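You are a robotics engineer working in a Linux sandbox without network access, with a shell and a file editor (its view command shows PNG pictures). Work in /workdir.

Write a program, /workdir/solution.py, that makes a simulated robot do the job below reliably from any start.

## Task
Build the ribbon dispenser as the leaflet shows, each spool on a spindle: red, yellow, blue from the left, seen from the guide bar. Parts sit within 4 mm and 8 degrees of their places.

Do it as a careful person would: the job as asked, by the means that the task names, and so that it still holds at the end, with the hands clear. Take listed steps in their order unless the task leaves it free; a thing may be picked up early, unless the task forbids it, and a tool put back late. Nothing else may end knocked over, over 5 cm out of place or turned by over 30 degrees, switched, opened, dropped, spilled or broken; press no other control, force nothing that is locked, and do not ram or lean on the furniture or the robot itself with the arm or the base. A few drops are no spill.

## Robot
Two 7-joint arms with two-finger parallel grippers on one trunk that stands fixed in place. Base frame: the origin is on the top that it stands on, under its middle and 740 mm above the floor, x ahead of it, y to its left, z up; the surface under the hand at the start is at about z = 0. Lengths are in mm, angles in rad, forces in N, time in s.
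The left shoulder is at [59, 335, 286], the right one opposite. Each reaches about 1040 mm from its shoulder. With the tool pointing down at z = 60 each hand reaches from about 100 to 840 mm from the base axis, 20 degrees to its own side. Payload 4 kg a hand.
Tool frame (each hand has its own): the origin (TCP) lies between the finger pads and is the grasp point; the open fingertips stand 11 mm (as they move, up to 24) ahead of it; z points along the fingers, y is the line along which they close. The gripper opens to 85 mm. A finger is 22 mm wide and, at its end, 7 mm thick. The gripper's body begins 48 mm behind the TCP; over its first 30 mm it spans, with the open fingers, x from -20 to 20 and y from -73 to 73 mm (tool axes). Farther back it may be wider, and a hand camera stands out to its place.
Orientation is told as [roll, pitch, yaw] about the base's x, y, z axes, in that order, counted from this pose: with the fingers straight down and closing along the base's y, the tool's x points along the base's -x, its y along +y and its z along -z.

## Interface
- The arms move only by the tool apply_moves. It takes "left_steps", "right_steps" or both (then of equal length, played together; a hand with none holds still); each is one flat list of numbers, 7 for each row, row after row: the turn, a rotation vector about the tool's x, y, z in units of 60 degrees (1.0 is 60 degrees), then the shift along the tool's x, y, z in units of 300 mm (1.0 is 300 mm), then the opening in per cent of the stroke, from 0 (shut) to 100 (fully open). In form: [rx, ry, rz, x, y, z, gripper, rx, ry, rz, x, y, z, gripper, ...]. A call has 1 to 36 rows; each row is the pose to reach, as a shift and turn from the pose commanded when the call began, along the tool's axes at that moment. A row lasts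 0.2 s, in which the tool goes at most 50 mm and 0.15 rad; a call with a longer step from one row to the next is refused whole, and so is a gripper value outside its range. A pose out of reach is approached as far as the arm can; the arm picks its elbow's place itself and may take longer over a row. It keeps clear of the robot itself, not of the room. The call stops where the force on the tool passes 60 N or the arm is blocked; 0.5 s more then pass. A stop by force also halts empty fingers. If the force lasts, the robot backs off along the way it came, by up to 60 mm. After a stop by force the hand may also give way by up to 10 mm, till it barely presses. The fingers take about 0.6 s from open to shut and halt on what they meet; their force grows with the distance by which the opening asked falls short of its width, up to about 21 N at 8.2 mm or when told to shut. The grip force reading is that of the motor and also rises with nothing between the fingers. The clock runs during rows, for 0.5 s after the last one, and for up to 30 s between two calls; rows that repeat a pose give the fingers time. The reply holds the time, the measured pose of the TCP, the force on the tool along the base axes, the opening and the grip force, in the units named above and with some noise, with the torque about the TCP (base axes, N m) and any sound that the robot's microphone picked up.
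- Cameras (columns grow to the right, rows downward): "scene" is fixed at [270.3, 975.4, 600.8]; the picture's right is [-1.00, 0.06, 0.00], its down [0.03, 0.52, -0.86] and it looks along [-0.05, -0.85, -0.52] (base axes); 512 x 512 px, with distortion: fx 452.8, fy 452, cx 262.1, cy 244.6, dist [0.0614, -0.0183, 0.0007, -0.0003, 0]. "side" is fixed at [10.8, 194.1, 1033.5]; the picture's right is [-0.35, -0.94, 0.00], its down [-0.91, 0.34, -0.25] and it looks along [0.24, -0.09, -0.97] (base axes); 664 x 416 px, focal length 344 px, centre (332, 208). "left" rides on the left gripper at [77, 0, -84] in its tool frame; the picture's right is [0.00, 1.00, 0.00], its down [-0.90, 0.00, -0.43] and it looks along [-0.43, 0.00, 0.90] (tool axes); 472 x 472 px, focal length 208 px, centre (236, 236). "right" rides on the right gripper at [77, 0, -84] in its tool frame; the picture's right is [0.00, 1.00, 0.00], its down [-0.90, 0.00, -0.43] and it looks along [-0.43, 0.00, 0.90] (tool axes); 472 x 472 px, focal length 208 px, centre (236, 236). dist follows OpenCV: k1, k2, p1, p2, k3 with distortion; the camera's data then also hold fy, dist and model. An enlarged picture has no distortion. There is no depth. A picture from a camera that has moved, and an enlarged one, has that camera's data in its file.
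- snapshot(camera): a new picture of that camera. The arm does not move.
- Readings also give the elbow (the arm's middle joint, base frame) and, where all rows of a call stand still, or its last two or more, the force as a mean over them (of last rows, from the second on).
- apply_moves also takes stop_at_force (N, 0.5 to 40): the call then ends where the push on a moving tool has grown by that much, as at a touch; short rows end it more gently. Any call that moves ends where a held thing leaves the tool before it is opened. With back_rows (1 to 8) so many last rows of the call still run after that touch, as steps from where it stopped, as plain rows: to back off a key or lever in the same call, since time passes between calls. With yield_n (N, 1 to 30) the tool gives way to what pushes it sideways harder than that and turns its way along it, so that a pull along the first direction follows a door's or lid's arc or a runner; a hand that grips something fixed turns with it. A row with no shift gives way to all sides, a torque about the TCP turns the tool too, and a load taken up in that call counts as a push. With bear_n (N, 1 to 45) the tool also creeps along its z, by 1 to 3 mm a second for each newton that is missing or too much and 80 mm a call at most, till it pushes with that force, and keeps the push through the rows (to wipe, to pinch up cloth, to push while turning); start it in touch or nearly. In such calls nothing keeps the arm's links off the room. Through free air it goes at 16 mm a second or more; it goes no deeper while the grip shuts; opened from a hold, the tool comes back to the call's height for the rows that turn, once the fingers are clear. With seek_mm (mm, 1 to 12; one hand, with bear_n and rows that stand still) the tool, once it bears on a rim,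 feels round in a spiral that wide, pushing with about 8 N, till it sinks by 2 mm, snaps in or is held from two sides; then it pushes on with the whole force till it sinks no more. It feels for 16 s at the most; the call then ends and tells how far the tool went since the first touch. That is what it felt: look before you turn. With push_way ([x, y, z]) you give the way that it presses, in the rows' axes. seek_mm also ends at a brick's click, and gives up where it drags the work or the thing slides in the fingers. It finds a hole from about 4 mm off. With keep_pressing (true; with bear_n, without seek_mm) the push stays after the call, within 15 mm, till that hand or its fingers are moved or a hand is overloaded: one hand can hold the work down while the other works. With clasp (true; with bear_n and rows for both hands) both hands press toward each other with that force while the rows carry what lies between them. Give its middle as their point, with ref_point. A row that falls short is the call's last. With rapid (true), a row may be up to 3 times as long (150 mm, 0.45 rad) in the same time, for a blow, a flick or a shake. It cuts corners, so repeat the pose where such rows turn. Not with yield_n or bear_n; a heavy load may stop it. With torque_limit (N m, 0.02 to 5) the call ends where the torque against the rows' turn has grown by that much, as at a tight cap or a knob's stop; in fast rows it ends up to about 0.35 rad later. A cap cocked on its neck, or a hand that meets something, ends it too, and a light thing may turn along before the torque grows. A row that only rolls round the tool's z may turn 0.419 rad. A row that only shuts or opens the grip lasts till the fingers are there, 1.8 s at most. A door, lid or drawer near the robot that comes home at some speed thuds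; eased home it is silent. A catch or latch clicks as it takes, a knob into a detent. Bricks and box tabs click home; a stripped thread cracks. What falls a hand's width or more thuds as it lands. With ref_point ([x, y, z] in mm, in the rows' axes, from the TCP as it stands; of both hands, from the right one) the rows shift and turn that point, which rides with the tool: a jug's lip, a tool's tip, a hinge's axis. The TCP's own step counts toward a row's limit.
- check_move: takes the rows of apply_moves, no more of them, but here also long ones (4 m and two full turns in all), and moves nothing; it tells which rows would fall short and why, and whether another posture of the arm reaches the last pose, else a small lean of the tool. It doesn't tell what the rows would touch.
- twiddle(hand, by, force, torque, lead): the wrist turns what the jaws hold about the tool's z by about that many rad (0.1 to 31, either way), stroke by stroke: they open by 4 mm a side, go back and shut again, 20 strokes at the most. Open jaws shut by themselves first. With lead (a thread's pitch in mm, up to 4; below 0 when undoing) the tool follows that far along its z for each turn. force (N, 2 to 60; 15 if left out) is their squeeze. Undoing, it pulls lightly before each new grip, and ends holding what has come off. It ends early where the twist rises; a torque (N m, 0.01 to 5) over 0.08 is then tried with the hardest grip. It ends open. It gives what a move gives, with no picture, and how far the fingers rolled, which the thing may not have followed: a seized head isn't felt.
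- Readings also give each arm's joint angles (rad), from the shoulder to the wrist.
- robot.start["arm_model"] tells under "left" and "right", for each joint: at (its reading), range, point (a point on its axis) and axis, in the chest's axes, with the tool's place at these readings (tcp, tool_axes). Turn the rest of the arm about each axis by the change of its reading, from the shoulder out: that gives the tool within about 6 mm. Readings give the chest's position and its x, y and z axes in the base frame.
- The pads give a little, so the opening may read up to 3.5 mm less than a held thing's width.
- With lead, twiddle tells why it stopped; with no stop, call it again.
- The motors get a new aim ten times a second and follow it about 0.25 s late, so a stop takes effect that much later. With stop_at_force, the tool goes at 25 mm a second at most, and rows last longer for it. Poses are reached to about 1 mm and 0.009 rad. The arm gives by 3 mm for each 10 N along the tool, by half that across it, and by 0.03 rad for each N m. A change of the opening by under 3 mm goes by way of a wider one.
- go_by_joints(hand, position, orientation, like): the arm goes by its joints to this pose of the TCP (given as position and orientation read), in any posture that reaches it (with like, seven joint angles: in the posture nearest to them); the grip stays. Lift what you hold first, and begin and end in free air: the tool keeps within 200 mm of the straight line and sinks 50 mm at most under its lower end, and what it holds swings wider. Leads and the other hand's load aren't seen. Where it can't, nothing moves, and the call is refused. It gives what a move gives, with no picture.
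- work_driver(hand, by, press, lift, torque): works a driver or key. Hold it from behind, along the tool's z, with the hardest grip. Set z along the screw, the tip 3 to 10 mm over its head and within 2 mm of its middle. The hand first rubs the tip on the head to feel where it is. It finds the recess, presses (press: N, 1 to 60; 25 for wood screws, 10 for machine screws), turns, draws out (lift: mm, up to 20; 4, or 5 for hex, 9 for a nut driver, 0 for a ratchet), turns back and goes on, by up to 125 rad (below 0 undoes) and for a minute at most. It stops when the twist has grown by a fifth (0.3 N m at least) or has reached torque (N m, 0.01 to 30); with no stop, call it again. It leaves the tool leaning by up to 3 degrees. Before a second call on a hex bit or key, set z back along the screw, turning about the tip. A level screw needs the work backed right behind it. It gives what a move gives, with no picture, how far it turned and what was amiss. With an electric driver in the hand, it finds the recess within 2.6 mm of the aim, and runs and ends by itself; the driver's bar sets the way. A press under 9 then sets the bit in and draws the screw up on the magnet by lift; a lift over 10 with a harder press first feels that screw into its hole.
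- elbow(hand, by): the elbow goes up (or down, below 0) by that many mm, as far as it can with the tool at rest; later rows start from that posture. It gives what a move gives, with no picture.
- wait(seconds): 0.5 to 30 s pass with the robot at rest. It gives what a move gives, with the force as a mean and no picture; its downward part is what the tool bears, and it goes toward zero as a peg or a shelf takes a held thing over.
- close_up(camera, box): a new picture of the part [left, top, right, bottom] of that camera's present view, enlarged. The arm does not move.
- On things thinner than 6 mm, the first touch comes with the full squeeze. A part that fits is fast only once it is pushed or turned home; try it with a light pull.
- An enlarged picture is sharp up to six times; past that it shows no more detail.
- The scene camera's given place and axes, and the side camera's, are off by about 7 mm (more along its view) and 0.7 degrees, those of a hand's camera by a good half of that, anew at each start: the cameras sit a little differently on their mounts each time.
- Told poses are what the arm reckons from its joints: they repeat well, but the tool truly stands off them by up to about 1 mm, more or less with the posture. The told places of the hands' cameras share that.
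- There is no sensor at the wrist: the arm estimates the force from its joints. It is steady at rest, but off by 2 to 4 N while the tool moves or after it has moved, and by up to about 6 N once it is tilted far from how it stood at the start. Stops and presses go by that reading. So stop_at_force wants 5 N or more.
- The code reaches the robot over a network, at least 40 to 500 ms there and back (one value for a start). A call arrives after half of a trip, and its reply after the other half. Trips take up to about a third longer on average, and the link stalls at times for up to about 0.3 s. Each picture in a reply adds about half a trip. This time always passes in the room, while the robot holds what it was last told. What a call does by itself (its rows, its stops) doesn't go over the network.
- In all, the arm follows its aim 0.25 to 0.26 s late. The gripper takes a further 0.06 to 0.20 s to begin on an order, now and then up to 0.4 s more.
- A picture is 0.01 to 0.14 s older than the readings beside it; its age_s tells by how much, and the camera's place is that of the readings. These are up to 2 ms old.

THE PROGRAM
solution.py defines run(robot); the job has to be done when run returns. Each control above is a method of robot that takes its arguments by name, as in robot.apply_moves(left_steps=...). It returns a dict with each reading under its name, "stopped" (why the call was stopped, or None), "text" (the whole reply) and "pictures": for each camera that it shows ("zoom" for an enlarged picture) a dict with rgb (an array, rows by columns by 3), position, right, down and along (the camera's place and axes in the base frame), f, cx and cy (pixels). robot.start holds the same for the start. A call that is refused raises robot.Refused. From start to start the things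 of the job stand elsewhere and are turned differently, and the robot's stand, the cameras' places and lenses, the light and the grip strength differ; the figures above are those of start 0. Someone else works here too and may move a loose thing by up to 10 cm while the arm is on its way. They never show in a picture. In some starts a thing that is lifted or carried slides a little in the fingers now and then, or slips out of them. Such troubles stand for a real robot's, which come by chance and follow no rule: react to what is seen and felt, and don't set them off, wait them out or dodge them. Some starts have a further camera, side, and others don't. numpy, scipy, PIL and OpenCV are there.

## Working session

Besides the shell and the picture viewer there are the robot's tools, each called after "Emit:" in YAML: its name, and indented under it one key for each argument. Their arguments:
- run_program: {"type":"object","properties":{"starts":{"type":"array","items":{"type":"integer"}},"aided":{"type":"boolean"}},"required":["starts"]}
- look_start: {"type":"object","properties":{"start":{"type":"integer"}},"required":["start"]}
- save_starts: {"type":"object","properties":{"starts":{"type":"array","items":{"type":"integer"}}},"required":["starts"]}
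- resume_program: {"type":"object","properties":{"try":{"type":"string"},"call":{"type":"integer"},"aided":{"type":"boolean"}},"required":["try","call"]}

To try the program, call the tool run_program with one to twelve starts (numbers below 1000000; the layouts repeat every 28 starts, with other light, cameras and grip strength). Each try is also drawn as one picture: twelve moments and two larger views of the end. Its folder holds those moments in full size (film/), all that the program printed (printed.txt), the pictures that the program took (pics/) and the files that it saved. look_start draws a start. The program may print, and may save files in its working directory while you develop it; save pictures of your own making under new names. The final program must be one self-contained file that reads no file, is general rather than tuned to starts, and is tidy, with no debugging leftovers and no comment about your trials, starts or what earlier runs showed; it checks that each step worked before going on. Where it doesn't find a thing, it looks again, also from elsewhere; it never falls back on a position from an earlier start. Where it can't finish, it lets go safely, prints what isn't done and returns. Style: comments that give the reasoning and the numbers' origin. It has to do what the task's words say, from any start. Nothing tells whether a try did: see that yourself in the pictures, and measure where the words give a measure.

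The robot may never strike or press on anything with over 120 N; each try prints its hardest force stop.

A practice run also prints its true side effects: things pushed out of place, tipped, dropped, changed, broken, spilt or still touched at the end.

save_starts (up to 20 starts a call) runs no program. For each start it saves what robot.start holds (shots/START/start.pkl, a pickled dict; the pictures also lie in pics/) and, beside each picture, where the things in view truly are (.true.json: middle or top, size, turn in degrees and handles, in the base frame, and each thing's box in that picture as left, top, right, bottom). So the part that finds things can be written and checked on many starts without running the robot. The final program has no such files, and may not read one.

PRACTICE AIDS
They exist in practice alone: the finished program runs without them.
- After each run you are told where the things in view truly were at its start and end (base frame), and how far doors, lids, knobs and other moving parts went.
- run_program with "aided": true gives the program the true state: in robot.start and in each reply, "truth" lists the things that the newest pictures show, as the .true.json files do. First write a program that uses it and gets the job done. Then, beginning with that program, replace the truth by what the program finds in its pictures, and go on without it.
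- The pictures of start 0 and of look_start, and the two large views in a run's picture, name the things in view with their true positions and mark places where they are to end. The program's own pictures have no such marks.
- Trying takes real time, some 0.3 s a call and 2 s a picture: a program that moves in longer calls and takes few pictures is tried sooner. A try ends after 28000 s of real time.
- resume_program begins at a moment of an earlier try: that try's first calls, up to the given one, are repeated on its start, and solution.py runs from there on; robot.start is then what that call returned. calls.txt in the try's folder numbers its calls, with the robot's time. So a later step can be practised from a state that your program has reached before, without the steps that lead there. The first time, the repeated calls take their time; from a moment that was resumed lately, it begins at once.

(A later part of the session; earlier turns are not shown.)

```bash
cd /workdir; sed -n 1,270p src/70_job.py
```

```text
# ----------------------------------------------------------------------------------------------
# Taking, carrying and letting go.
# ----------------------------------------------------------------------------------------------

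BASE_DOUBT = (3, 3, 1, 0.004, 0.004, 0.03)
SEAT_DOUBT = (1.5, 1.5, 1.5, 0.03, 0.03, 0.03)
TOUCH, BUMP = 8.0, 12.0     # force stops (N), clear of the 2 to 4 N that the reading is off in motion
MOST_SETBACKS = 3           # after so many a load is set down, to be taken anew
CENTRED = 1.6               # a spindle this far off its spool's middle still fits between the cheeks


def spindle_offset(spool):
    return (inverse(spool.pose) @ spool.riders[0].pose)[0, 3]


def is_centred(spool):
    return bool(spool.riders) and abs(spindle_offset(spool)) < CENTRED


class Handler(Workplace):
    def descend(self, hand, path, target, look, **options):
        """Come in along the path to its last corner before target(), with a look at each corner."""
        for corner in path[::-1]:
            goal = shift(*corner) @ target()
            self.step(hand, goal, "coming down", step=20, rest=2, stop_at_force=BUMP, **options)
            hand.way_out.append(goal)
            look()

    def leave(self, hand, path):
        hand.way_out = [shift(*corner) @ hand.aim for corner in path[::-1]]
        self.withdraw(hand)

    def check_spindle(self, hand, spool, seen):
        """Measure the spindle in the spool; `seen` is the spool with its pose in the base frame."""
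        was_centred = is_centred(spool)
        spool.riders[0].pose = spool.pose @ shift(self.stick_out(hand, seen))
        if was_centred and not is_centred(spool):
            raise Trouble(f"the spindle has shifted in the {spool.name}")

    def come_to(self, plan):
        """Stop with the fingers just short of the part. Returns the tool's pose for the grasp."""
        _, hand, part, grasp, way = plan
        tool = inverse(part.pose) @ way.at
        self.go(hand, way.empty_posture)
        self.descend(hand, way.empty, lambda: part.pose @ tool, lambda: self.sight(hand, part),
                     opening=grasp.opening)
        return part.pose @ tool

    def take(self, plan):
        _, hand, part, grasp, way = plan
        note("take", part.name, hand.side, plan.cost, slant_of(way.at) / DEG, grasp.cost)
        hand.failures[grasp] += 0.5         # unless this gets to its end
        at = self.come_to(plan)
        if grasp.plain and part.riders:
            self.check_spindle(hand, part, part)
        self.step(hand, at, f"reaching round the {part.name}", stop_at_force=BUMP)
        hand.grip(0)
        note("width", hand.width, twist_between(at, hand.pose))
        if abs(hand.width - grasp.width) > 4:       # the pads give by up to 3.5 mm
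            hand.grip(grasp.opening)
            raise self.lose(part)
        hand.failures[grasp] -= 0.5
        if abs(part.pose[2, 0]) > 0.5:      # no spindle stays in a bore that is steeper than 30 degrees
            part.riders = []
        self.take_out(part)
        part.pose = at @ inverse(grasp.tool)        # the same place, in the frame that the grasp means
        part.move_to(inverse(hand.pose) @ part.pose)
        hand.load, hand.grasp, hand.setbacks = part, grasp, 0
        self.leave(hand, way.loaded)

    def shove(self, plan):
        """Push a part that no hold can get at. Where it comes to rest has to be seen."""
        _, hand, part, _, way = plan
        push, *retreat = way.loaded
        note("shove", part.name, hand.side, part.middle, push, slant_of(way.at) / DEG, way.at[:3, 3])
        self.go(hand, way.empty_posture)
        self.descend(hand, [np.zeros(3), *way.empty], lambda: way.at, lambda: None, opening=0)
        why = hand.move(shift(*push) @ way.at, step=5, stop_at_force=BUMP)
        note("shoved", why, hand.force)
        part.move_to(shift(*hand.pose[:3, 3] - way.at[:3, 3]) @ part.pose)
        self.lose(part)
        self.leave(hand, [corner - push for corner in retreat])

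    def centre_spindle(self, plan):
        """Pinch the spindle's ends: it slides in its bore sooner than the spool on what it lies on."""
        _, hand, spool, grasp, _ = plan
        note("centre", spool.name, hand.side, spindle_offset(spool), plan.cost)
        spindle, at = spool.riders[0], self.come_to(plan)
        above = hand.aim
        self.step(hand, at, f"reaching round the {spool.name}", stop_at_force=BUMP)
        hand.grip(grasp.width - 8)
        felt = hand.width > grasp.width - 5
        note("pinch", hand.width)
        hand.grip(grasp.opening)
        self.step(hand, above, "drawing back")
        self.sight(hand, spool)
        spindle.pose = spool.pose @ shift((inverse(spool.pose) @ at)[0, 3])
        if not felt:
            raise self.lose(spindle)
        self.withdraw(hand)

    def sight_both(self, hand, anchor):
        """Load and anchor from one place: the camera's errors then cancel between them."""
        before, again = hand.load.pose, len(hand.way_out) > 1
        hidden = again and hand.load.shape is SPINDLE       # its tip, by then, is behind the spool
        if not (hidden or self.measure_load(hand, known=again)):
            hand.setbacks = MOST_SETBACKS
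            raise Trouble(f"the {hand.load.name} does not sit in the fingers as it should")
        moved, turned = apart(before, hand.load.pose)
        if moved > 3 or turned > 3 * DEG:
            raise Trouble(f"the {hand.load.name} has slid in the fingers")
        if anchor is not None:
            self.sight(hand, anchor, BASE_DOUBT)

    def bring(self, hand, anchor, way):
        """Carry the load to just before the way's end. Returns that end in the anchor's frame."""
        seat = inverse(anchor.pose) @ way.at @ hand.load.pose
        self.go(hand, way.loaded_posture)
        self.descend(hand, way.loaded, lambda: anchor.pose @ seat @ inverse(hand.load.pose),
                     lambda: self.sight_both(hand, anchor))
        return seat

    def let_go(self, hand, way):
        part = hand.give_up_load()
        self.put_in(part)
        hand.grip(hand.grasp.release)
        self.leave(hand, way.empty)

    def spots(self, part, level):
        """Poses in which the part can be left: on its rest, or on the bare table, 25 mm from others."""
        if level == 0:
            yield from self.rest_seats(part)
        stance = STANCES[part.shape][level]
        x, y, _ = apply(stance, part.shape.corners).max(0) + 25
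        ground = np.mgrid[-x:x:9j, -y:y:9j, 0:1].reshape(3, -1).T
        places = np.mgrid[-140:211:70, -420:421:70].reshape(2, -1).T
        for place, yaw in itertools.product(sorted(places, key=np.linalg.norm), np.arange(8) * np.pi / 4):
            pose = on_table(*MIDDLE[:2] + place, yaw)
            points = apply(pose, ground)
            if all(thing.distance(points + 5 * UP).min() > 0 for thing in self.others(part)) and self.bare(points):
                yield pose @ stance

    def set_down(self, hand, way, seen):
        """Leave the load at the way's end. It may hang lower than is known, so touch has the last word."""
        note("set down", hand.load.name, seen, (way.at @ hand.load.pose)[:3, 3], slant_of(way.at) / DEG)
        spot, part = way.at @ hand.load.pose, hand.load
        self.go(hand, way.loaded_posture)
        hand.way_out = [hand.aim]
        if seen:
            self.sight_both(hand, None)
        goal = spot @ inverse(part.pose)
        self.step(hand, shift(*way.loaded[-1]) @ goal, "lining up")
        for corner in [*way.loaded[-2::-1], -0.7 * UP]:
            if hand.move(shift(*corner) @ goal, step=10, stop_at_force=TOUCH):
                break
        if hand.dropped():
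            raise Trouble(f"the {part.name} has left the fingers")
        self.let_go(hand, way)
        if not (seen and self.measure(hand, part)):
            raise self.lose(part)

    def miss(self, hand, anchor, seat):
        """By how much the load is off its seat, along the anchor's axes."""
        return (inverse(anchor.pose) @ hand.pose @ hand.load.pose)[:3, 3] - seat[:3, 3]

    def lower(self, hand, seat):
        """Lower the load into its seat in the base, from where it is still free of the rim.

        The clearances are a few tenths of a mm, so where it lands on the rim the hand feels round.
        """
        goal = self.base.pose @ seat @ inverse(hand.load.pose)
        self.step(hand, shift(z=hand.aim[2, 3] - goal[2, 3]) @ goal, "lining up", rest=1)
        why = hand.move(shift(z=-0.7) @ goal, step=5, stop_at_force=TOUCH)
        note("lower", why, self.miss(hand, self.base, seat), hand.force)
        if not hand.dropped() and self.miss(hand, self.base, seat)[2] > 2.5:
            self.measure_load(hand, known=True)     # it may be down already, having slid on the way
        if not hand.dropped() and self.miss(hand, self.base, seat)[2] > 2.5:
            why = hand.follow([hand.aim] * 2, bear_n=10, seek_mm=3, push_way=(-hand.aim[2, :3]).tolist())
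            hand.aim = hand.pose
            hand.way_out.append(shift(z=hand.way_out[-1][2, 3] - hand.aim[2, 3]) @ hand.aim)
            note("seek", why, self.miss(hand, self.base, seat), hand.force)
        if hand.dropped() or self.miss(hand, self.base, seat)[2] > 2.5:
            raise Trouble(f"the {hand.load.name} does not go into its place")

    def thread(self, hand, spool, seat, way):
        """Put the spindle so far into the spool that its weight is in the bore, and let go.

        The spool slides on its rails at a touch, most of all where the spindle lifts it. So the
        spindle goes in a little low, in short stages, with a look at the spool after each.
        """
        start, low = spool.pose, 0.2
        out = start[:3, 0] * np.sign(start[:3, 0] @ way.loaded[0])
        home = start @ frame(seat[:3, :3]) @ inverse(hand.load.pose)

        def pushed():
            return (start[:3, 3] - spool.pose[:3, 3]) @ out

        def to_go():
            return (hand.held()[0].pose[:3, 3] - spool.pose[:3, 3]) @ out

        self.step(hand, shift(*40 * out - low * UP) @ home, "lining up", rest=1)
        while to_go() > 14:
            before = pushed()
            goal = shift(*(max(to_go() - 9.5, 12) - before) * out - low * UP) @ home
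            self.step(hand, goal, "threading", step=3, stop_at_force=TOUCH, rest=2)
            if not self.measure(hand, spool, BASE_DOUBT, 10):
                raise self.lose(spool)
            note("thread", to_go(), pushed(), self.miss(hand, spool, np.eye(4)), hand.force)
            if pushed() > 8:
                raise Trouble(f"the spindle does not go into the {spool.name}")
            low += 0.3 * (pushed() - before > 3)
        spool.riders = [hand.give_up_load()]
        self.put_in(spool.riders[0])
        hand.grip(hand.grasp.release)
        self.step(hand, shift(*(END_HOLD + 3) * out) @ hand.aim, "drawing back", step=10)
        self.push_home(hand, spool, frame(seat[:3, :3]) @ hand.grasp.tool)

    def push_home(self, hand, spool, tool):
        """Push the loose spindle to the middle with shut fingers; `tool` would hold it there."""
        side = np.sign(tool[0, 3])
        hand.grip(0)
        for _ in range(3):
            goal = spool.pose @ shift((END_HOLD + 0.7) * side) @ tool     # 0.7 mm: it tends to go too far
            self.step(hand, goal, "pushing the spindle home", step=3, stop_at_force=TOUCH, rest=2)
            if not self.measure(hand, spool, BASE_DOUBT, 6):
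                raise self.lose(spool)
            self.check_spindle(hand, spool, spool)
            if spindle_offset(spool) * side < 1:
                break
        self.withdraw(hand)


# ----------------------------------------------------------------------------------------------
# The job, in the leaflet's order: four cheeks, the red, yellow and blue spool, the guide bar.
# What to do next follows from where the things are, so after a mishap it simply goes on.
# ----------------------------------------------------------------------------------------------

CHEEK_SEATS = [shift(x, 0, SLOT_FLOOR) for x in SLOT_X]
SEATS = {**{SPOOLS[colour]: shift(x, AXLE_Y, AXLE_Z - BORE_PLAY) for colour, x in BAY_X.items()},
         BAR: shift(0, BAR_Y, BAR_Z)}
# The bar is let go 6 mm deep in the notches, tipped forward: so the hind finger clears the spool.
BAR_RELEASE = shift(0, BAR_Y, 50) @ turn(x=10 * DEG) @ shift(z=9.9)
MOST_OFF, MOST_TILT = 3.0, 6 * DEG      # the task's 4 mm and 8 degrees, less the error of measuring
DETOUR, UNREACHABLE = 10.0, 100.0       # costs of a part that has to be set down on the way, or can't go
MOST_ACTIONS = 70                       # 23 do the job if nothing goes wrong

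Goal = collections.namedtuple("Goal", "anchor seats how")


def sits_at(part, pose):
    """Whether the part is within the tolerances of this pose, or of one that is the same to it."""
    off = np.linalg.norm(part.middle - apply(pose, part.shape.middle))
    if part.shape in ROUND:
        tilt = np.arcsin(min(1.0, np.linalg.norm(np.cross(part.pose[:3, 0], pose[:3, 0]))))
    else:
        tilt = min(apart(part.pose, same)[1] for same in same_poses(part.shape, pose))
    return off < MOST_OFF and tilt < MOST_TILT


class Builder(Handler):
    def __init__(self, robot):
        super().__init__(robot)
        self.free_slots = list(CHEEK_SEATS)
        self.troubles = 0           # in a row
        self.upper_parts = []       # the spools and the bar, in the order in which they go in

    def unplaced(self):
        return [part for part in self.upper_parts
                if part not in self.scene.things or not sits_at(part, self.base.pose @ SEATS[part.shape])]
```

```bash
cd /workdir; sed -n 270,540p src/70_job.py
```

```text
                if part not in self.scene.things or not sits_at(part, self.base.pose @ SEATS[part.shape])]

    def take_stock(self):
        """A cheek in its slot counts as a part of the base from then on."""
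        for cheek, seat in itertools.product(self.named("cheek"), self.free_slots):
            if sits_at(cheek, self.base.pose @ seat):
                self.take_out(cheek)
                self.base.shape = self.base.shape.joined([(CHEEK, seat)])
                self.free_slots = [free for free in self.free_slots if free is not seat]
        self.sort_riders()

    def goal(self, shape):
        if shape is CHEEK:
            return Goal(self.base, self.free_slots, PUT)
        if shape is SPINDLE:
            return Goal(self.unplaced()[0], [np.eye(4)], THREAD)
        return Goal(self.base, [BAR_RELEASE if shape is BAR else SEATS[shape]], PUT)

    def hiding_places(self, thing):
        seats = self.free_slots if thing.shape is CHEEK else [SEATS[thing.shape]] if thing.shape in SEATS else []
        return super().hiding_places(thing) + [self.base.pose @ seat for seat in seats]

    def needs_spindle(self, part):
        return part.shape in SPOOLS.values() and not is_centred(part)

    def due(self):
        """The shape of the part that goes in next."""
        if self.free_slots:
            return CHEEK
        part = self.unplaced()[0]
        return SPINDLE if part.shape in SPOOLS.values() and not part.riders else part.shape

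    def ready(self, part):
        return part.shape is self.due() and not self.needs_spindle(part)

    def loose_parts(self):
        unplaced = self.unplaced()
        fixed = [thing for part in self.upper_parts for thing in (part.riders if part in unplaced else part.family())]
        return [thing for thing in self.others(*fixed) if thing.shape in STANCES]

    # ---- planning ----

    def direct_plans(self, parts, goal):
        """(cost, plan, seat) for the parts, shared out over the seats at the least cost in all."""
        targets = [goal.anchor.pose @ seat for seat in goal.seats]
        plans = [best_plans(self.scene, self.hands, part, targets, goal.how) for part in parts]
        costs = np.array([[DETOUR if plan is None else plan.cost for plan in row] for row in plans])
        pairs = sorted(zip(*linear_sum_assignment(costs)), key=lambda pair: costs[pair])
        return [(costs[row, column], plans[row][column], goal.seats[column]) for row, column in pairs]

    def spindle_plan(self, spool, pose):
        """A plan to bring a spindle into the spool at this pose, or to centre the one in it; or None."""
        if not spool.riders:
            return next(holds(self.scene, self.hands, Thing("spindle", SPINDLE, pose), pose, THREAD), None)
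        offset = spindle_offset(spool)
        pose = pose @ shift(offset - np.clip(offset, -15, 15))      # the jaws span no more: it takes two goes
        ways = [(hand, best_way(self.scene, hand, spool, pose, CENTRING, TAKE)) for hand in self.hands]
        plans = [Plan(way.cost, hand, spool, CENTRING, way) for hand, way in ways if way]
        return min(plans, key=lambda plan: plan.cost, default=None)

    def onward(self, part, level):
        """Hands and grasps that can bring the part on from this stance: to a better one, or to its place."""
        if level:
            return [(hand, grasp) for grasp in GRASPS[part.shape] if grasp.level < level for hand in self.hands]
        anchor, seats, how = self.goal(part.shape)
        return [(plan.hand, plan.grasp) for seat in seats for plan in itertools.islice(
            holds(self.scene, self.hands, part, anchor.pose @ seat, how), 12)]

    def way_to_spot(self, hand, part, grasp, anywhere=False):
        """The way to leave the part where it can be taken up for its next step, or None."""
        onward = None if anywhere or grasp.level is None else self.onward(part, grasp.level)
        if grasp.level is None or onward == []:
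            return None
        for spot in itertools.islice(self.spots(part, grasp.level), 150):
            way = best_way(self.scene, hand, part, spot, grasp, PUT)
            if way is not None and (anywhere or (
                    any(best_way(self.scene, taker, part, spot, hold, TAKE) for taker, hold in onward)
                    and (grasp.level or not self.needs_spindle(part) or self.spindle_plan(part, spot)))):
                return way
        return None

    def choose_front(self):
        """Both long sides of the base are alike, so the front is the one that suits the hands best."""
        def cost_of(parts):
            goal = self.goal(parts[0].shape)
            return sum(cost if plan or any(holds(self.scene, self.hands, parts[0], self.base.pose @ seat, PUT))
                       else UNREACHABLE for cost, plan, seat in self.direct_plans(parts, goal))

        def cost(pose):
            things, self.base.pose = self.scene.things, pose
            total = cost_of(self.named("cheek"))
            self.scene.things = self.others(*self.named("cheek"))
            self.base.shape = BASE.joined([(CHEEK, seat) for seat in CHEEK_SEATS])
            total += sum(cost_of([part]) for part in self.upper_parts)
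            self.scene.things, self.base.shape = things, BASE
            note("front", total)
            return total

        self.base.pose = min([self.base.pose @ turn(z=flip) for flip in FLIPS], key=cost)

    # ---- the actions ----

    def fetch(self):
        """Take the part that is due, so that it can go straight to its place if that is possible.

        Before it comes what has fallen onto the base, or a spool that is awkward to get a spindle into.
        """
        loose = self.loose_parts()
        parts = [part for part in loose if self.base.distance(apply(part.pose, part.shape.filling), 3).min() < 3]
        if not (parts or self.free_slots) and self.needs_spindle(spool := self.unplaced()[0]):
            plan = self.spindle_plan(spool, spool.pose)
            if plan is not None and spool.riders:
                return self.centre_spindle(plan)
            parts = [spool] * (plan is None)
        parts = parts or [part for part in loose if part.shape is self.due()]
        if ready := [part for part in parts if self.ready(part)]:
            _, plan, seat = self.direct_plans(ready, self.goal(ready[0].shape))[0]
            if plan is not None:
                self.free_slots.sort(key=lambda free: free is not seat)
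                return self.take(plan)
        for anywhere, part in itertools.product((False, True), parts):
            for plan in itertools.islice(holds(self.scene, self.hands, part, part.pose, TAKE), 4):
                if self.way_to_spot(plan.hand, part, plan.grasp, anywhere):
                    return self.take(plan)
        for part in parts:
            if plan := shove_plan(self.scene, self.hands, part, self.troubles):
                return self.shove(plan)
        raise Hopeless(f"no hand can bring the {parts[0].name} to its place")

    def put_aside(self, hand, anywhere=False):
        """Set the load down, to be taken anew. If it hangs too askew for that, go by how it was taken."""
        part = hand.load
        attempts = [(True, anywhere), (True, True)] * self.measure_load(hand, known=False) + [(False, True)]
        for seen, anywhere in dict.fromkeys(attempts):
            if not seen:
                part.move_to(inverse(hand.grasp.tool))
            if way := self.way_to_spot(hand, part, hand.grasp.as_held(part), anywhere):
                return self.set_down(hand, way, seen)
        raise Hopeless(f"there is no place to set the {part.name} down")

    def deliver(self, hand):
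        """Bring the load to its place; if that can't be done as it is held, set it down."""
        part, grasp = hand.load, hand.grasp.as_held(hand.load)
        anchor, seats, how = self.goal(part.shape)
        ways = (best_way(self.scene, hand, part, anchor.pose @ seat, grasp, how) for seat in seats)
        hopeful = grasp.plain and self.ready(part) and hand.setbacks < MOST_SETBACKS
        way = next(filter(None, ways), None) if hopeful else None
        if way is None:
            return self.put_aside(hand)
        hand.setbacks += 1      # unless this gets to its end
        seat = self.bring(hand, anchor, way)
        if how == THREAD:
            return self.thread(hand, anchor, seat, way)
        if part.riders:
            # The spindle has 0.9 mm of play between the cheeks' ribs, the spool 2 mm between the cheeks.
            self.check_spindle(hand, part, hand.held()[0])
            seat = seat @ shift(-np.clip(spindle_offset(part), -1.2, 1.2))
        self.lower(hand, seat)
        self.let_go(hand, way)
        self.confirm(hand, part, seat if part.shape is CHEEK else SEATS[part.shape])

    def confirm(self, hand, part, seat):
        """Look whether the part that was let go shows in its seat."""
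        hand.move(hand.aim, rest=1)
        part.move_to(min(same_poses(part.shape, self.base.pose @ seat), key=lambda pose: apart(pose, part.pose)[1]))
        self.base.riders.append(part)
        view = hand.look(np.vstack([part.bounds(8), self.base.bounds()]))
        self.measure(hand, self.base, BASE_DOUBT, view=view)
        fit = fit_edges(part.shape, part.pose, [view], (0.5, 0.5, 0.2, 0.01, 0.01, 0.01), self.others(part))
        note("seated", part.name, round(fit.support, 2), fit.count, twist_between(part.pose, fit.pose) * (1, 1, 1, 1e3, 1e3, 1e3))
        if fit.support < 0.75:
            raise self.lose(part)
        hand.failures.clear()
        hand.other.failures.clear()

    def inspect(self):
        """Measure every part from three sides, with the hand clear of the dispenser."""
        views = self.look_down_on(self.base.middle, 220, self.base)
        fit = fit_edges(self.base.shape, self.base.pose, views, BASE_DOUBT, self.others(self.base), slide_twists(5, 0.04))
        note("inspect base", round(fit.support, 2), fit.count)
        if fit.support < GOOD_SUPPORT:
            raise self.lose(self.base)
        self.base.move_to(fit.pose)
        cheeks = [Thing("cheek", CHEEK, self.base.pose @ seat) for seat in CHEEK_SEATS]
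        parts = [Thing("base", BASE, self.base.pose), *cheeks, *self.upper_parts]
        for part in parts[1:]:
            pose = part.pose
            others = [other for other in parts if other is not part]
            # Its seat is the likeliest; but it may stand higher, or with an end up on a cheek (14 mm).
            seated = fit_edges(part.shape, pose, views, SEAT_DOUBT, others)
            raised = [fit_edges(part.shape, shift(z=height) @ pose @ turn(y=rise / 84), views, SEAT_DOUBT, others,
                                np.diag([2, 2, 3, 0, 0, 0])[:3]) for height, rise in ((5, 0), (7, 7), (7, -7))]
            fit = max([seated, *raised], key=lambda fit: fit.support + 0.03 * (fit is seated))
            part.move_to(fit.pose)
            note("inspect", part.name, round(fit.support, 2), fit.count, twist_between(pose, fit.pose) * (1, 1, 1, 1e3, 1e3, 1e3))
            if part in cheeks and not (fit.support > GOOD_SUPPORT and sits_at(part, pose)):
                raise Hopeless("a cheek does not sit right in its slot")
            if fit.support < GOOD_SUPPORT:
                raise self.lose(part)

    def recover(self):
        for hand in self.hands:
            if hand.dropped():
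                self.missing.append(hand.give_up_load())
                hand.grip(hand.grasp.release)
            self.withdraw(hand)

    def act(self):
        """Do what comes next. Returns whether the dispenser is finished."""
        self.recover()
        if self.missing:
            self.look_again(self.missing[0].middle)
        elif self.troubles > 1:     # something may stand where it is not known to
            self.look_again(min(self.hands, key=Hand.parked).pose[:3, 3])
        self.take_stock()
        if self.holder():
            self.deliver(self.holder())
        elif self.free_slots or self.unplaced():
            self.fetch()
        else:
            self.inspect()
            return not self.unplaced()
        return False

    def build(self):
        self.survey()
        self.upper_parts = [self.named(name)[0] for name in [*(f"{colour} spool" for colour in BAY_X), "bar"]]
        self.choose_front()
        for _ in range(MOST_ACTIONS):
            try:
                if self.act():
                    return
                self.troubles = 0
            except Trouble as trouble:
                self.troubles += 1
                note("TROUBLE", trouble)
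                print(f"Trouble: {trouble}.")
        raise Hopeless("too much went wrong")

    def wind_up(self):
        """Get the hands out from between the things, and leave a load on something firm."""
        with contextlib.suppress(Trouble, Hopeless):
            self.recover()
            if hand := self.holder():
                self.put_aside(hand, anywhere=True)
        if hand := self.holder():
            above = hand.aim
            hand.move(shift(z=-above[2, 3]) @ above, stop_at_force=TOUCH)
            hand.give_up_load()
            hand.grip(hand.grasp.release)
            hand.move(above)

    def not_done(self):
        if not self.upper_parts:
            return "nothing is built"
        names = [f"{len(self.free_slots)} of the cheeks"] * bool(self.free_slots)
        names += [f"the {part.name}" for part in self.unplaced()]
        return "not in place: " + (", ".join(names) or "nothing that was seen")


def run(robot):
    builder = Builder(robot)
    try:
        builder.build()
        print("The dispenser is built.")
    except (Trouble, Hopeless) as trouble:
        note("END", trouble)
        builder.wind_up()
        print(f"Not finished, as {trouble}; {builder.not_done()}.")
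```

```bash
cd /workdir; cat src/58_grasp.py src/35_find.py
```

```text
# ----------------------------------------------------------------------------------------------
# Grasps, and choosing the hand and the grasp for a step.
# ----------------------------------------------------------------------------------------------

CARRY_HEIGHT = CLUTTER_HEIGHT + 15      # of a load's underside
LEANS = np.array([0, 6, -6, 12, -12, 20, -20, 28, -28, 36, -36, 45, -45, 54, -54]) * DEG
ROLLS = np.r_[LEANS, np.arange(75, 286, 30) * DEG]
RIGHTING_LEANS = np.array([45, -45, 36, -36, 54, -54, 0]) * DEG
STEEPEST = 60 * DEG     # beyond this slant the wrist comes too near the table
FLIPS = (0.0, np.pi)
END_HOLD = 6.5          # how much of a spindle is between the pads

Plan = collections.namedtuple("Plan", "cost hand part grasp pick")


def same_poses(shape, pose):
    """All poses in which the part looks as it does in this one."""
    if shape in ROUND:
        return [levelled(pose) @ turn(x=roll) @ turn(z=flip) for roll in ROLLS for flip in FLIPS]
    return [pose @ turn(x=roll) @ turn(z=flip) for roll in FLIPS for flip in FLIPS][:4 if shape is BAR else 1]


def slant_of(tool):
    return np.arccos(np.clip(-tool[2, 2], -1, 1))


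class Grasp:
    """The tool's pose in the part's frame, the width held, the openings to come with and to let go."""

    def __init__(self, shape, cost, tool, width, opening, release, plain=True):
        self.shape, self.cost, self.tool = shape, cost, tool
        self.width, self.opening, self.release = width, opening, release
        self.plain = plain      # fit for building with; the others only fetch and right a fallen part

    def empty_width(self, how):
        return self.opening if how == TAKE else self.release

    def as_held(self, load):
        return Grasp(self.shape, 0.0, inverse(load.pose), self.width, self.opening, self.release, self.plain)

    def level(self):
        """The first of the STANCES in which a part that is held so can be left; None if in none."""
        fingers = hand_shape(round(self.width)).corners
        for level, stance in enumerate(STANCES[self.shape]):
            for same in same_poses(self.shape, stance):
                tool = same @ self.tool
                if slant_of(tool) < STEEPEST and (self.plain or apply(tool, fingers)[:, 2].min() > -1):
                    return level
        return None


def pinch(point, behind_tips, width, yaw, lean=0.0):
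    """The tool that closes to this width on a point, that far behind the fingertips.

    At yaw 0 it closes along y. It leans about its closing line.
    """
    return shift(*point) @ turn(z=yaw) @ TOOL_DOWN @ turn(y=lean) @ shift(z=behind_tips - tip_ahead(width))


def low_grasp(shape, level, cost, x, y, width, yaw, lean=0.0):
    """For a part in this stance: the pads' lowest corners close on (x, y), 1 mm over the table."""
    tool = pinch((x, y, 1), 0, width, yaw, lean) @ shift(PAD_HALF_WIDTH * np.sign(lean))
    return Grasp(shape, cost, inverse(STANCES[shape][level]) @ tool, width,
                 min(width + 12, STROKE), width + 8, plain=False)


def cheek_grasps():
    # Across the thickness, 29 mm deep, so that the knuckles clear the next cheek. Best is over
    # the centre of mass; the back and the slope serve where something stands close.
    for cost, point in ((0.0, (0, 4, 58)), (0.8, (0, 29, 54)), (1.2, (0, -12, 48))):
        for lean, flip in itertools.product(LEANS, FLIPS):
            yield Grasp(CHEEK, cost, pinch(point, 13, 14, np.pi / 2 + flip, lean), 14, 28, 23)
    for lean, flip in itertools.product(np.array([90, -90, 135, -135]) * DEG, FLIPS):     # on an edge, or upside down
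        yield Grasp(CHEEK, 1.0, pinch((0, 4, 33), -15, 14, np.pi / 2 + flip, lean), 14, 28, 23, plain=False)
    # Lying flat it is too wide (84) for the jaws, but not too high. The back and the slope make
    # a wedge, good only for lifting it out of a corner.
    for (level, top), flip in itertools.product(((3, -1), (4, 1)), FLIPS):
        for lean in RIGHTING_LEANS:
            yield low_grasp(CHEEK, level, 0.0, 0, 6, 74, np.pi / 2 + flip, lean)
        yield low_grasp(CHEEK, level, 2.0, 21 * top, 10.7, 62.5, flip)


def spindle_grasps():
    # By the last 6.5 mm of an end, which overhangs the rest by 8.5 mm. A deep hold survives a
    # slide; on the bare table the fingertips can reach only 4.5 mm under the axis. For threading
    # the spindle has to point to the camera's side, or the fingers would hide the spool.
    point = (21.5 - END_HOLD + PAD_HALF_WIDTH, 0, 0)
    for cost, depth, flip in ((0.0, 16, 0), (0.5, 10, 0), (1.0, 4.5, 0), (1.0, 4.5, np.pi)):
        yield Grasp(SPINDLE, cost, pinch(point, depth, 12, flip), 12, 24, 19, plain=not flip)
    for lean in RIGHTING_LEANS:
        yield low_grasp(SPINDLE, 0, 0.0, 8 * np.sign(lean), 0, 12, 0, lean)
    for y in (0, 7, -7):        # from end to end, where it has rolled against something
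        yield low_grasp(SPINDLE, 0, abs(y) / 10, 0, y, 43, np.pi / 2)


def spool_grasps(shape):
    # Across the ribbon, from rim to rim. Where the hand has to come from far to the side, only
    # a shallow hold keeps the lower finger off the rails.
    for (cost, depth), lean in itertools.product(((0.0, 18), (0.6, 8)), LEANS[[0, 3, 4, 5, 6]]):
        yield Grasp(shape, cost + 5 * abs(lean), pinch((0, 0, 0), depth, 56, 0, lean), 56, 65, 62)
    for lean in RIGHTING_LEANS:
        yield low_grasp(shape, 1, 0.0, 0, 0, 56, 0, lean)
    # Across the flanges, over the spindle.
    yield Grasp(shape, 0.5, pinch((0, 0, 19), 10, 30, np.pi / 2), 30, 40, 37, plain=False)


def bar_grasps():
    # At its middle. Between bar and spool a finger fits only if it holds no more than the top 11 mm.
    for (cost, depth), lean in itertools.product(((0.0, 15), (0.3, 11), (1.5, 6)), LEANS[:7]):
        yield Grasp(BAR, cost + 4 * abs(lean), pinch((0, 0, 12.9 - depth), 3, 7.6, 0, lean), 7.6, 24, 11)
    # No hold that a lying bar offers can roll it upright at the table, so it is stood on its end
    # in between. The hand leans toward the nearer end, which keeps its camera off the bar.
    for (level, width), lean in itertools.product(((0, 7.6), (2, 19.8)), RIGHTING_LEANS):
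        for x in (0, 30, 55) if lean else (0, 30, -30, 55, -55):
            yield low_grasp(BAR, level, abs(x) / 40, x * (np.sign(lean) or 1), 0, width, 0, lean)


# Not a hold: the jaws shut on both ends of a spool's spindle, and so put it in the middle.
CENTRING = Grasp(SPINDLE, 0.0, pinch((0, 0, 0), 12, 43, np.pi / 2), 43, STROKE, STROKE)
GRASPS = {CHEEK: list(cheek_grasps()), SPINDLE: list(spindle_grasps()), BAR: list(bar_grasps()),
          **{shape: list(spool_grasps(shape)) for shape in SPOOLS.values()}}


def way_to(scene, hand, part, pose, grasp, how):
    """The way to the part when it is at this pose: empty along the fingers, loaded straight up.

    A spindle goes into its spool lengthwise. Next to the mast the way up may slant away from it,
    or a part may first be drawn out from under its bracket.
    """
    at, shape = pose @ grasp.tool, part.shape
    width = grasp.empty_width(how)
    lowest = min(apply(pose, shape.corners)[:, 2].min(), apply(at, hand_shape(width).corners)[:, 2].min())
    if lowest < -3:
        return None
    if how == THREAD:
        empty = loaded = [37 * np.sign(grasp.tool[0, 3]) * pose[:3, 0]]
    else:
        depth = tip_ahead(width) - apply(inverse(grasp.tool), shape.corners)[:, 2].min()
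        empty = [-at[:3, 2] * min(depth + 10, 60)]
        loaded = [(50 if how == PUT and shape in SPOOLS.values() else 20) * UP]
    top, paths = (CARRY_HEIGHT - lowest) * UP, []
    if np.hypot(*pose[:2, 3]) < 170:
        away = unit(pose[:3, 3] * (1, 1, 0) + (40, 0, 0))
        paths += [(empty, loaded, top + 50 * away)]
        paths += [(empty, [30 * away + 3 * UP], top + 50 * away)] * (how == TAKE)
    for empty, loaded, top in [(empty, loaded, top), *paths]:
        way = scene.way(hand, part, grasp, how, at,
                        *([*path, path[-1] * (1, 1, 0) + top] for path in (empty, loaded)))
        if way is not None:
            return way
    return None


def best_way(scene, hand, part, pose, grasp, how):
    """The cheapest way over all poses that are the same to the part; upright tools are cheap."""
    best = None
    for same in sorted(same_poses(part.shape, pose), key=lambda same: slant_of(same @ grasp.tool)):
        cost = 2 * slant_of(same @ grasp.tool)
        if cost > 2 * STEEPEST or (best is not None and cost >= best.cost):
            break
        if how == THREAD:       # the fingers end up behind the spindle, pushing
            same = same @ shift(END_HOLD * np.sign(grasp.tool[0, 3]))
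        way = way_to(scene, hand, part, same, grasp, how)
        if way is not None and (best is None or cost + way.cost < best.cost):
            best = way._replace(cost=cost + way.cost)
    return best


def choices(hands, part, pose, plain=True):
    """(own cost, least cost of a way, hand, grasp) for the part at this pose, cheapest first."""
    found, alike = [], np.array(same_poses(part.shape, pose))
    for hand, grasp in itertools.product(hands, GRASPS[part.shape]):
        if grasp.plain or not plain:
            cost = grasp.cost + 0.3 * hand.parked() + hand.failures[grasp]
            cost += 0 if grasp.plain else 3 + 4 * grasp.level
            found.append((cost, 2 * min(map(slant_of, alike @ grasp.tool)), hand, grasp))
    return sorted(found, key=lambda choice: choice[0] + 2 * choice[1])


def holds(scene, hands, part, pose, how):
    """Yield a Plan for each hand and grasp that serves for the part at this pose, the plain ones first."""
    for cost, _, hand, grasp in choices(hands, part, pose, how != TAKE):
        way = best_way(scene, hand, part, pose, grasp, how)
        if way is not None:
            yield Plan(cost + way.cost, hand, part, grasp, way)


def best_plans(scene, hands, part, targets, how):
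    """For each target pose the cheapest way to take the part and bring it there, or None."""
    best = [None] * len(targets)
    for cost, least, hand, grasp in choices(hands, part, part.pose):
        hopeful = [k for k, plan in enumerate(best) if plan is None or plan.cost > cost + 2 * least]
        pick = best_way(scene, hand, part, part.pose, grasp, TAKE) if hopeful else None
        for k in hopeful if pick else []:
            place = best_way(scene, hand, part, targets[k], grasp, how)
            if place is not None and (best[k] is None or cost + pick.cost + place.cost < best[k].cost):
                best[k] = Plan(cost + pick.cost + place.cost, hand, part, grasp, pick)
    return best


def shoving_tools(part, along):
    """Poses of the shut hand just behind the part; those upright and behind its middle come first."""
    corners = apply(part.pose, part.shape.corners)
    ends = corners[np.argsort(corners @ np.cross(UP, along))[[0, -1]]]
    aims = [part.middle, *(part.middle + share * (end - part.middle) for share in (0.5, 1.05) for end in ends)]
    facing, backs = np.arctan2(along[1], along[0]), np.arange(0, 150, 3)
    tilts = [(0, 0), *((slant * DEG * x, slant * DEG * y) for slant in (25, 50) for x, y in ((1, 0), (-1, 0), (0, 1), (0, -1)))]
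    for aim, tilt, yaw in itertools.product(aims, tilts, np.arange(4) * np.pi / 2):
        tool = turn(z=facing) @ turn(*tilt) @ turn(z=yaw) @ TOOL_DOWN @ shift(z=-tip_ahead(0))
        points = apply(tool, sparse_hand_points(0))
        lift = max(aim[2] - 10, corners[:, 2].min() + 2) - apply(tool, hand_shape(0).corners)[:, 2].min()
        track = (aim[0], aim[1], lift) - backs[:, None] * along
        touching = np.flatnonzero(part.distance(points + track[:, None], 9).min(1) < 8)
        if len(touching):
            yield shift(*track[touching[-1]]) @ tool


def shove_plan(scene, hands, part, attempt):
    """A plan to push the part toward open ground within easy reach, or None."""
    body, own = apply(part.pose, part.shape.sparse_filling), part.family()
    lying, columns = body - body[:, 2].min() * UP, np.vstack([hand.arm.column for hand in hands])

    def gaps(points):
        return np.array([thing.distance(points, 1).min() for thing in [MAST, *scene.things] if thing not in own])

    def worth(push):
        room = scene.gaps(lying + push, np.full(1, 40.0), columns, own, -np.inf).min()
        return room - 0.3 * np.linalg.norm(part.middle + push - MIDDLE) - 0.1 * np.linalg.norm(push)

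    pushes = [apply(turn(z=angle), (length, 0, 0)) for angle in np.arange(16) * np.pi / 8 + attempt
              for length in (40, 70, 110)]
    pushes = [push for push in pushes if worth(push) > worth(0 * UP) and np.all(
        gaps(body + np.linspace(0 * push, push, 20)[:, None]) > np.minimum(gaps(body), 0) - 2)]
    for push in sorted(pushes, key=worth, reverse=True)[:20]:
        for at, hand in itertools.product(shoving_tools(part, unit(push)), sorted(hands, key=Hand.parked)):
            grasp = Grasp(part.shape, 0.0, inverse(part.pose) @ at, 0, 0, 0)
            back, top = push - 6 * unit(push), CARRY_HEIGHT * UP
            if way := scene.way(hand, part, grasp, TAKE, at, [top], [push, back, back + top]):
                return Plan(way.cost, hand, part, grasp, way)
    return None

# ----------------------------------------------------------------------------------------------
# Finding things: sort the pixels by colour, let all pictures vote on which places in space hold
# that colour, slide the shape over the votes, and let its edges confirm the best places.
# ----------------------------------------------------------------------------------------------

# Warmth (log red over blue) and greenness, counted from the table's colour in the same picture,
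# which takes the camera's colour cast out. Paler tones are what blur makes of a narrow ribbon.
HUES = [("table", 0.0, 0.0), ("white", 0.27, -0.01), ("walnut", 0.57, -0.09), ("beech", 0.58, 0.0),
        ("brass", 0.85, 0.11), ("yellow", 1.1, 0.22), ("red", 1.1, -0.47), ("red", 0.8, -0.3),
        ("blue", -0.4, -0.01)]
ALIKE = {"brass": ("brass", "yellow", "beech"), "yellow": ("yellow", "brass"), "steel": ("white",),
         "print": [name for name, _, _ in HUES[1:]]}
CELL = 4.0
TABLE = ((-160.0, -760.0), (800.0, 760.0))      # as far as the hands reach
ROOM = ((-300.0, -1000.0), (1100.0, 1000.0))    # where the leaflet may stand
UNFENCED = np.array([[0.0, 0.0, -1e4]])         # a fence is lines (a, b, c); inside, a x + b y + c < 0
LEAST_MERIT = 0.9       # of votes (1.5 at best) and edges (1 at best) together


@functools.lru_cache(maxsize=32)
def hue_names(view):
    """For each pixel of a whole view, the name of the nearest of the HUES."""
    blurred = cv2.GaussianBlur(view.rgb.astype(np.float32), (0, 0), 0.7)
    red, green, blue = np.log(blurred + 4).transpose(2, 0, 1)
    warmth, greenness = red - blue - 0.2 * green, green - (red + blue) / 2      # shade is bluer
    # The table is the coldest of the large surfaces.
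    table = ~view.blocked & (warmth < np.percentile(warmth[~view.blocked], 12) + 0.06)
    warmth, greenness = warmth - np.median(warmth[table]), greenness - np.median(greenness[table])
    nearest = np.argmin([(warmth - w) ** 2 + (3 * (greenness - g)) ** 2 for _, w, g in HUES], axis=0)
    return np.array([name for name, _, _ in HUES])[nearest]


def hues_of(tint):
    return set(ALIKE.get(tint, [tint]))


def votes(view, wanted, known):
    """Two pictures: each pixel's vote for or against the wanted hues, and the weight of its voice.

    A known thing may stand before what is sought, so its pixels speak only softly against it,
    and not at all where they have the same colour.
    """
    names = hue_names(view)
    like, table = np.isin(names, list(wanted)), names == "table"
    covered = view.cover(known, 1) & ~table
    voice = np.where(covered & ~like, 0.2, 1.0) * ~view.blocked
    voice[view.cover(known, 2, lambda tint: hues_of(tint) & wanted) & ~table] = 0
    warm = ~(table | like | view.blocked)
    if "white" in wanted:       # as is the blur between the cold table and anything warm
        voice[like & (cv2.dilate(warm.astype(np.uint8), np.ones((5, 5), np.uint8)) > 0)] = 0
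    voice[[0, -1]] = voice[:, [0, -1]] = 0
    return np.dstack([voice * (1.0 * like - (table | (covered & ~like))), voice]).astype(np.float32)


class Poll:
    """What the pictures think of points in space: from -1 (empty) to 1 (of the colour)."""

    def __init__(self, views, colour, known):
        self.ballots = [(view, votes(view, hues_of(colour), known)) for view in views]

    def __call__(self, points):
        # A near view, which shows more detail, has the louder voice.
        tally = sum(lookup(ballot, view.project(points)) * np.minimum(
            view.f / np.linalg.norm(points - view.eye, axis=-1, keepdims=True), 1.0) ** 2
            for view, ballot in self.ballots)
        return (tally[..., 0] / (tally[..., 1] + 0.05)).astype(np.float32)


def layers(shape, stance):
    """Heights at which a shape that rests in this stance is compared with the votes."""
    heights = apply(stance, shape.corners)[:, 2]
    low, high = heights.min(), min(heights.max(), 130.0)
    count = 2 if high - low < 25 else 4
    return low + (high - low) * (np.arange(count) + 0.5) / count


def stencil(shape, stance, height, cell):
    """The shape's cut at this height counts for, a halo round the cut counts against."""
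    reach = int(shape.radius * 1.1 / cell) + 5
    steps = np.arange(-reach, reach + 1) * cell
    points = np.stack(np.meshgrid(steps, steps, [height]), -1)[:, :, 0]
    distance = shape.distance(apply(inverse(stance), points))
    inside, halo = distance < 0.5, (distance > 1.5 * cell) & (distance < 3.6 * cell)
    return (inside / max(inside.sum(), 1) - 0.5 * halo / halo.sum()).astype(np.float32)


def distinct(shape, entries, tolerance, most):
    """The first so many (score, pose) entries that do not look like an earlier one."""
    kept = []
    for score, pose in entries:
        if len(kept) < most and not any(looks_alike(shape, pose, other, tolerance) for _, other in kept):
            kept.append((score, pose))
    return kept


def likely_poses(shape, stance, poll, fence):
    """(score, pose) for the best places and headings of the shape in this stance; 1.5 is perfect."""
    cell, area = (2.5 * CELL, ROOM) if shape is LEAFLET else (CELL, TABLE)
    xs, ys = (np.arange(low, high, cell) for low, high in zip(*area))
    headings = np.arange(0, 360, 360 / np.clip(round(shape.radius / cell / 2) * 8, 24, 72))
    scores = np.zeros((len(headings), len(ys), len(xs)), np.float32)
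    heights = layers(shape, stance)
    for height in heights:
        opinion = poll(np.stack(np.meshgrid(xs, ys, [height]), -1)[:, :, 0])
        pattern = stencil(shape, stance, height, cell)
        middle = (len(pattern) // 2,) * 2
        for score, degrees in zip(scores, headings):
            turned = cv2.warpAffine(pattern, cv2.getRotationMatrix2D(middle, -degrees, 1), pattern.shape)
            score += cv2.filter2D(opinion, -1, turned, borderType=cv2.BORDER_CONSTANT) / len(heights)
    peaks = np.argwhere((scores == maximum_filter(scores, (5, 7, 7), mode="wrap")) & (scores > 0.3))
    found = [(scores[k, j, i], on_table(xs[i], ys[j], headings[k] * DEG) @ stance) for k, j, i in peaks
             if (fence @ (xs[i], ys[j], 1)).max() < -15]       # the table's edge looks like a thin part
    found = distinct(shape, sorted(found, key=lambda entry: -entry[0]), 6, 5)
    if shape is LEAFLET:        # it faces the robot; the votes hardly tell how far back it stands
        found = [entry for entry in found if entry[1][:2, 1] @ entry[1][:2, 3] > 0][:2]
        return [(score, pose @ shift(y=back) @ turn(z=yaw)) for score, pose in found
                for back in (0, 20, 40, 60) for yaw in (-0.04, 0.04)]
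    if found and shape in SPOOLS.values():      # a blob of ribbon hardly tells which way it faces
        score, pose = found[0]
        return found[:2] + [(score, pose @ turn(*stance[2, :3] * k * np.pi / 8)) for k in range(1, 8)]
    return found


def slide_twists(reach, angle):
    """Twists along the table and about the vertical, for the grid search of fit_edges."""
    return [(reach, 0, 0, 0, 0, 0), (0, reach, 0, 0, 0, 0), (0, 0, 0, 0, 0, angle)]


def find(shape, stances, views, known, seeds=(), fence=UNFENCED):
    """Fits of the shape on the table or at the seeds, the likeliest first."""
    poll = Poll(views, shape.colour, known)
    likely = [entry for stance in stances for entry in likely_poses(shape.core, stance, poll, fence)]
    likely += [(poll(apply(pose, shape.core.filling)).mean() + 0.5, pose) for pose in seeds]
    reach, found = 7.0 + shape.radius / 20, []
    for score, pose in likely:
        fit = fit_edges(shape, pose, views, (reach, reach, 0.5, 0.005, 0.005, 0.15), known,
                        slide_twists(reach, min(0.25, 1.3 * reach / shape.radius)))
        # The support of a few edge points says little.
        found.append((score + fit.support * fit.count / (fit.count + shape.radius / 3), fit))
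        note_find(score, fit)
    return [fit for merit, fit in sorted(found, key=lambda entry: -entry[0]) if merit > LEAST_MERIT]


def sum_within(row_sums, pixels):
    """For each set of pixels, the picture's sum over their convex outline, by Green's theorem."""
    angle = np.arange(16) * np.pi / 8
    rim = np.take_along_axis(pixels, (pixels @ [np.cos(angle), np.sin(angle)]).argmax(1)[..., None], 1)
    sides = np.roll(rim, -1, 1) - rim
    samples = rim[:, :, None] + sides[:, :, None] * np.linspace(0.06, 0.94, 8)[:, None]
    return (lookup(row_sums, samples).mean(2) * sides[..., 1]).sum(1)


def leaning_poses(shape, point, views, known, count=60, brood=30):
    """Poses near the point, turned anyhow, whose outlines cover most of the shape's colours.

    The best of many random poses are improved side by side, in ever smaller random steps.
    """
    hues = set().union(*map(hues_of, shape.tints))
    row_sums = [np.cumsum(votes(view, hues, known)[..., 0], axis=1) for view in views]
    outline = shape.pieces[0] if shape is BAR else shape.corners[ConvexHull(shape.corners).vertices]
    random = np.random.default_rng(len(known) + round(abs(point[0]) * 100))

    def rated(rotations, middles):
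        corners = (outline - shape.middle) @ rotations.transpose(0, 2, 1)
        middles[:, 2] = np.maximum(middles[:, 2], -corners[..., 2].min(1))      # not through the table
        return sum(sum_within(sums, view.project(corners + middles[:, None]))
                   for view, sums in zip(views, row_sums))

    size = 2 * count * brood
    rotations = Rotation.from_quat(random.normal(size=(size, 4))).as_matrix()
    middles = np.c_[random.normal(point[:2], 10, (size, 2)), random.uniform(0, 100, size)]
    best = np.argsort(-rated(rotations, middles))[:count]
    for spread in np.geomspace(1, 0.1, 12):
        steps = random.normal(size=(count * brood, 6)) * (5, 5, 12, 0.25, 0.25, 0.25) * spread
        steps[::brood] = 0
        parents = np.repeat(best, brood)
        rotations = Rotation.from_rotvec(steps[:, 3:]).as_matrix() @ rotations[parents]
        middles = middles[parents] + steps[:, :3]
        scores = rated(rotations, middles)
        best = scores.reshape(count, brood).argmax(1) + np.arange(count) * brood
    found = [(scores[k], frame(rotations[k], middles[k]) @ shift(*-shape.middle)) for k in best[np.argsort(-scores[best])]]
    return [pose for _, pose in distinct(shape, found, 3, 20)]
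```

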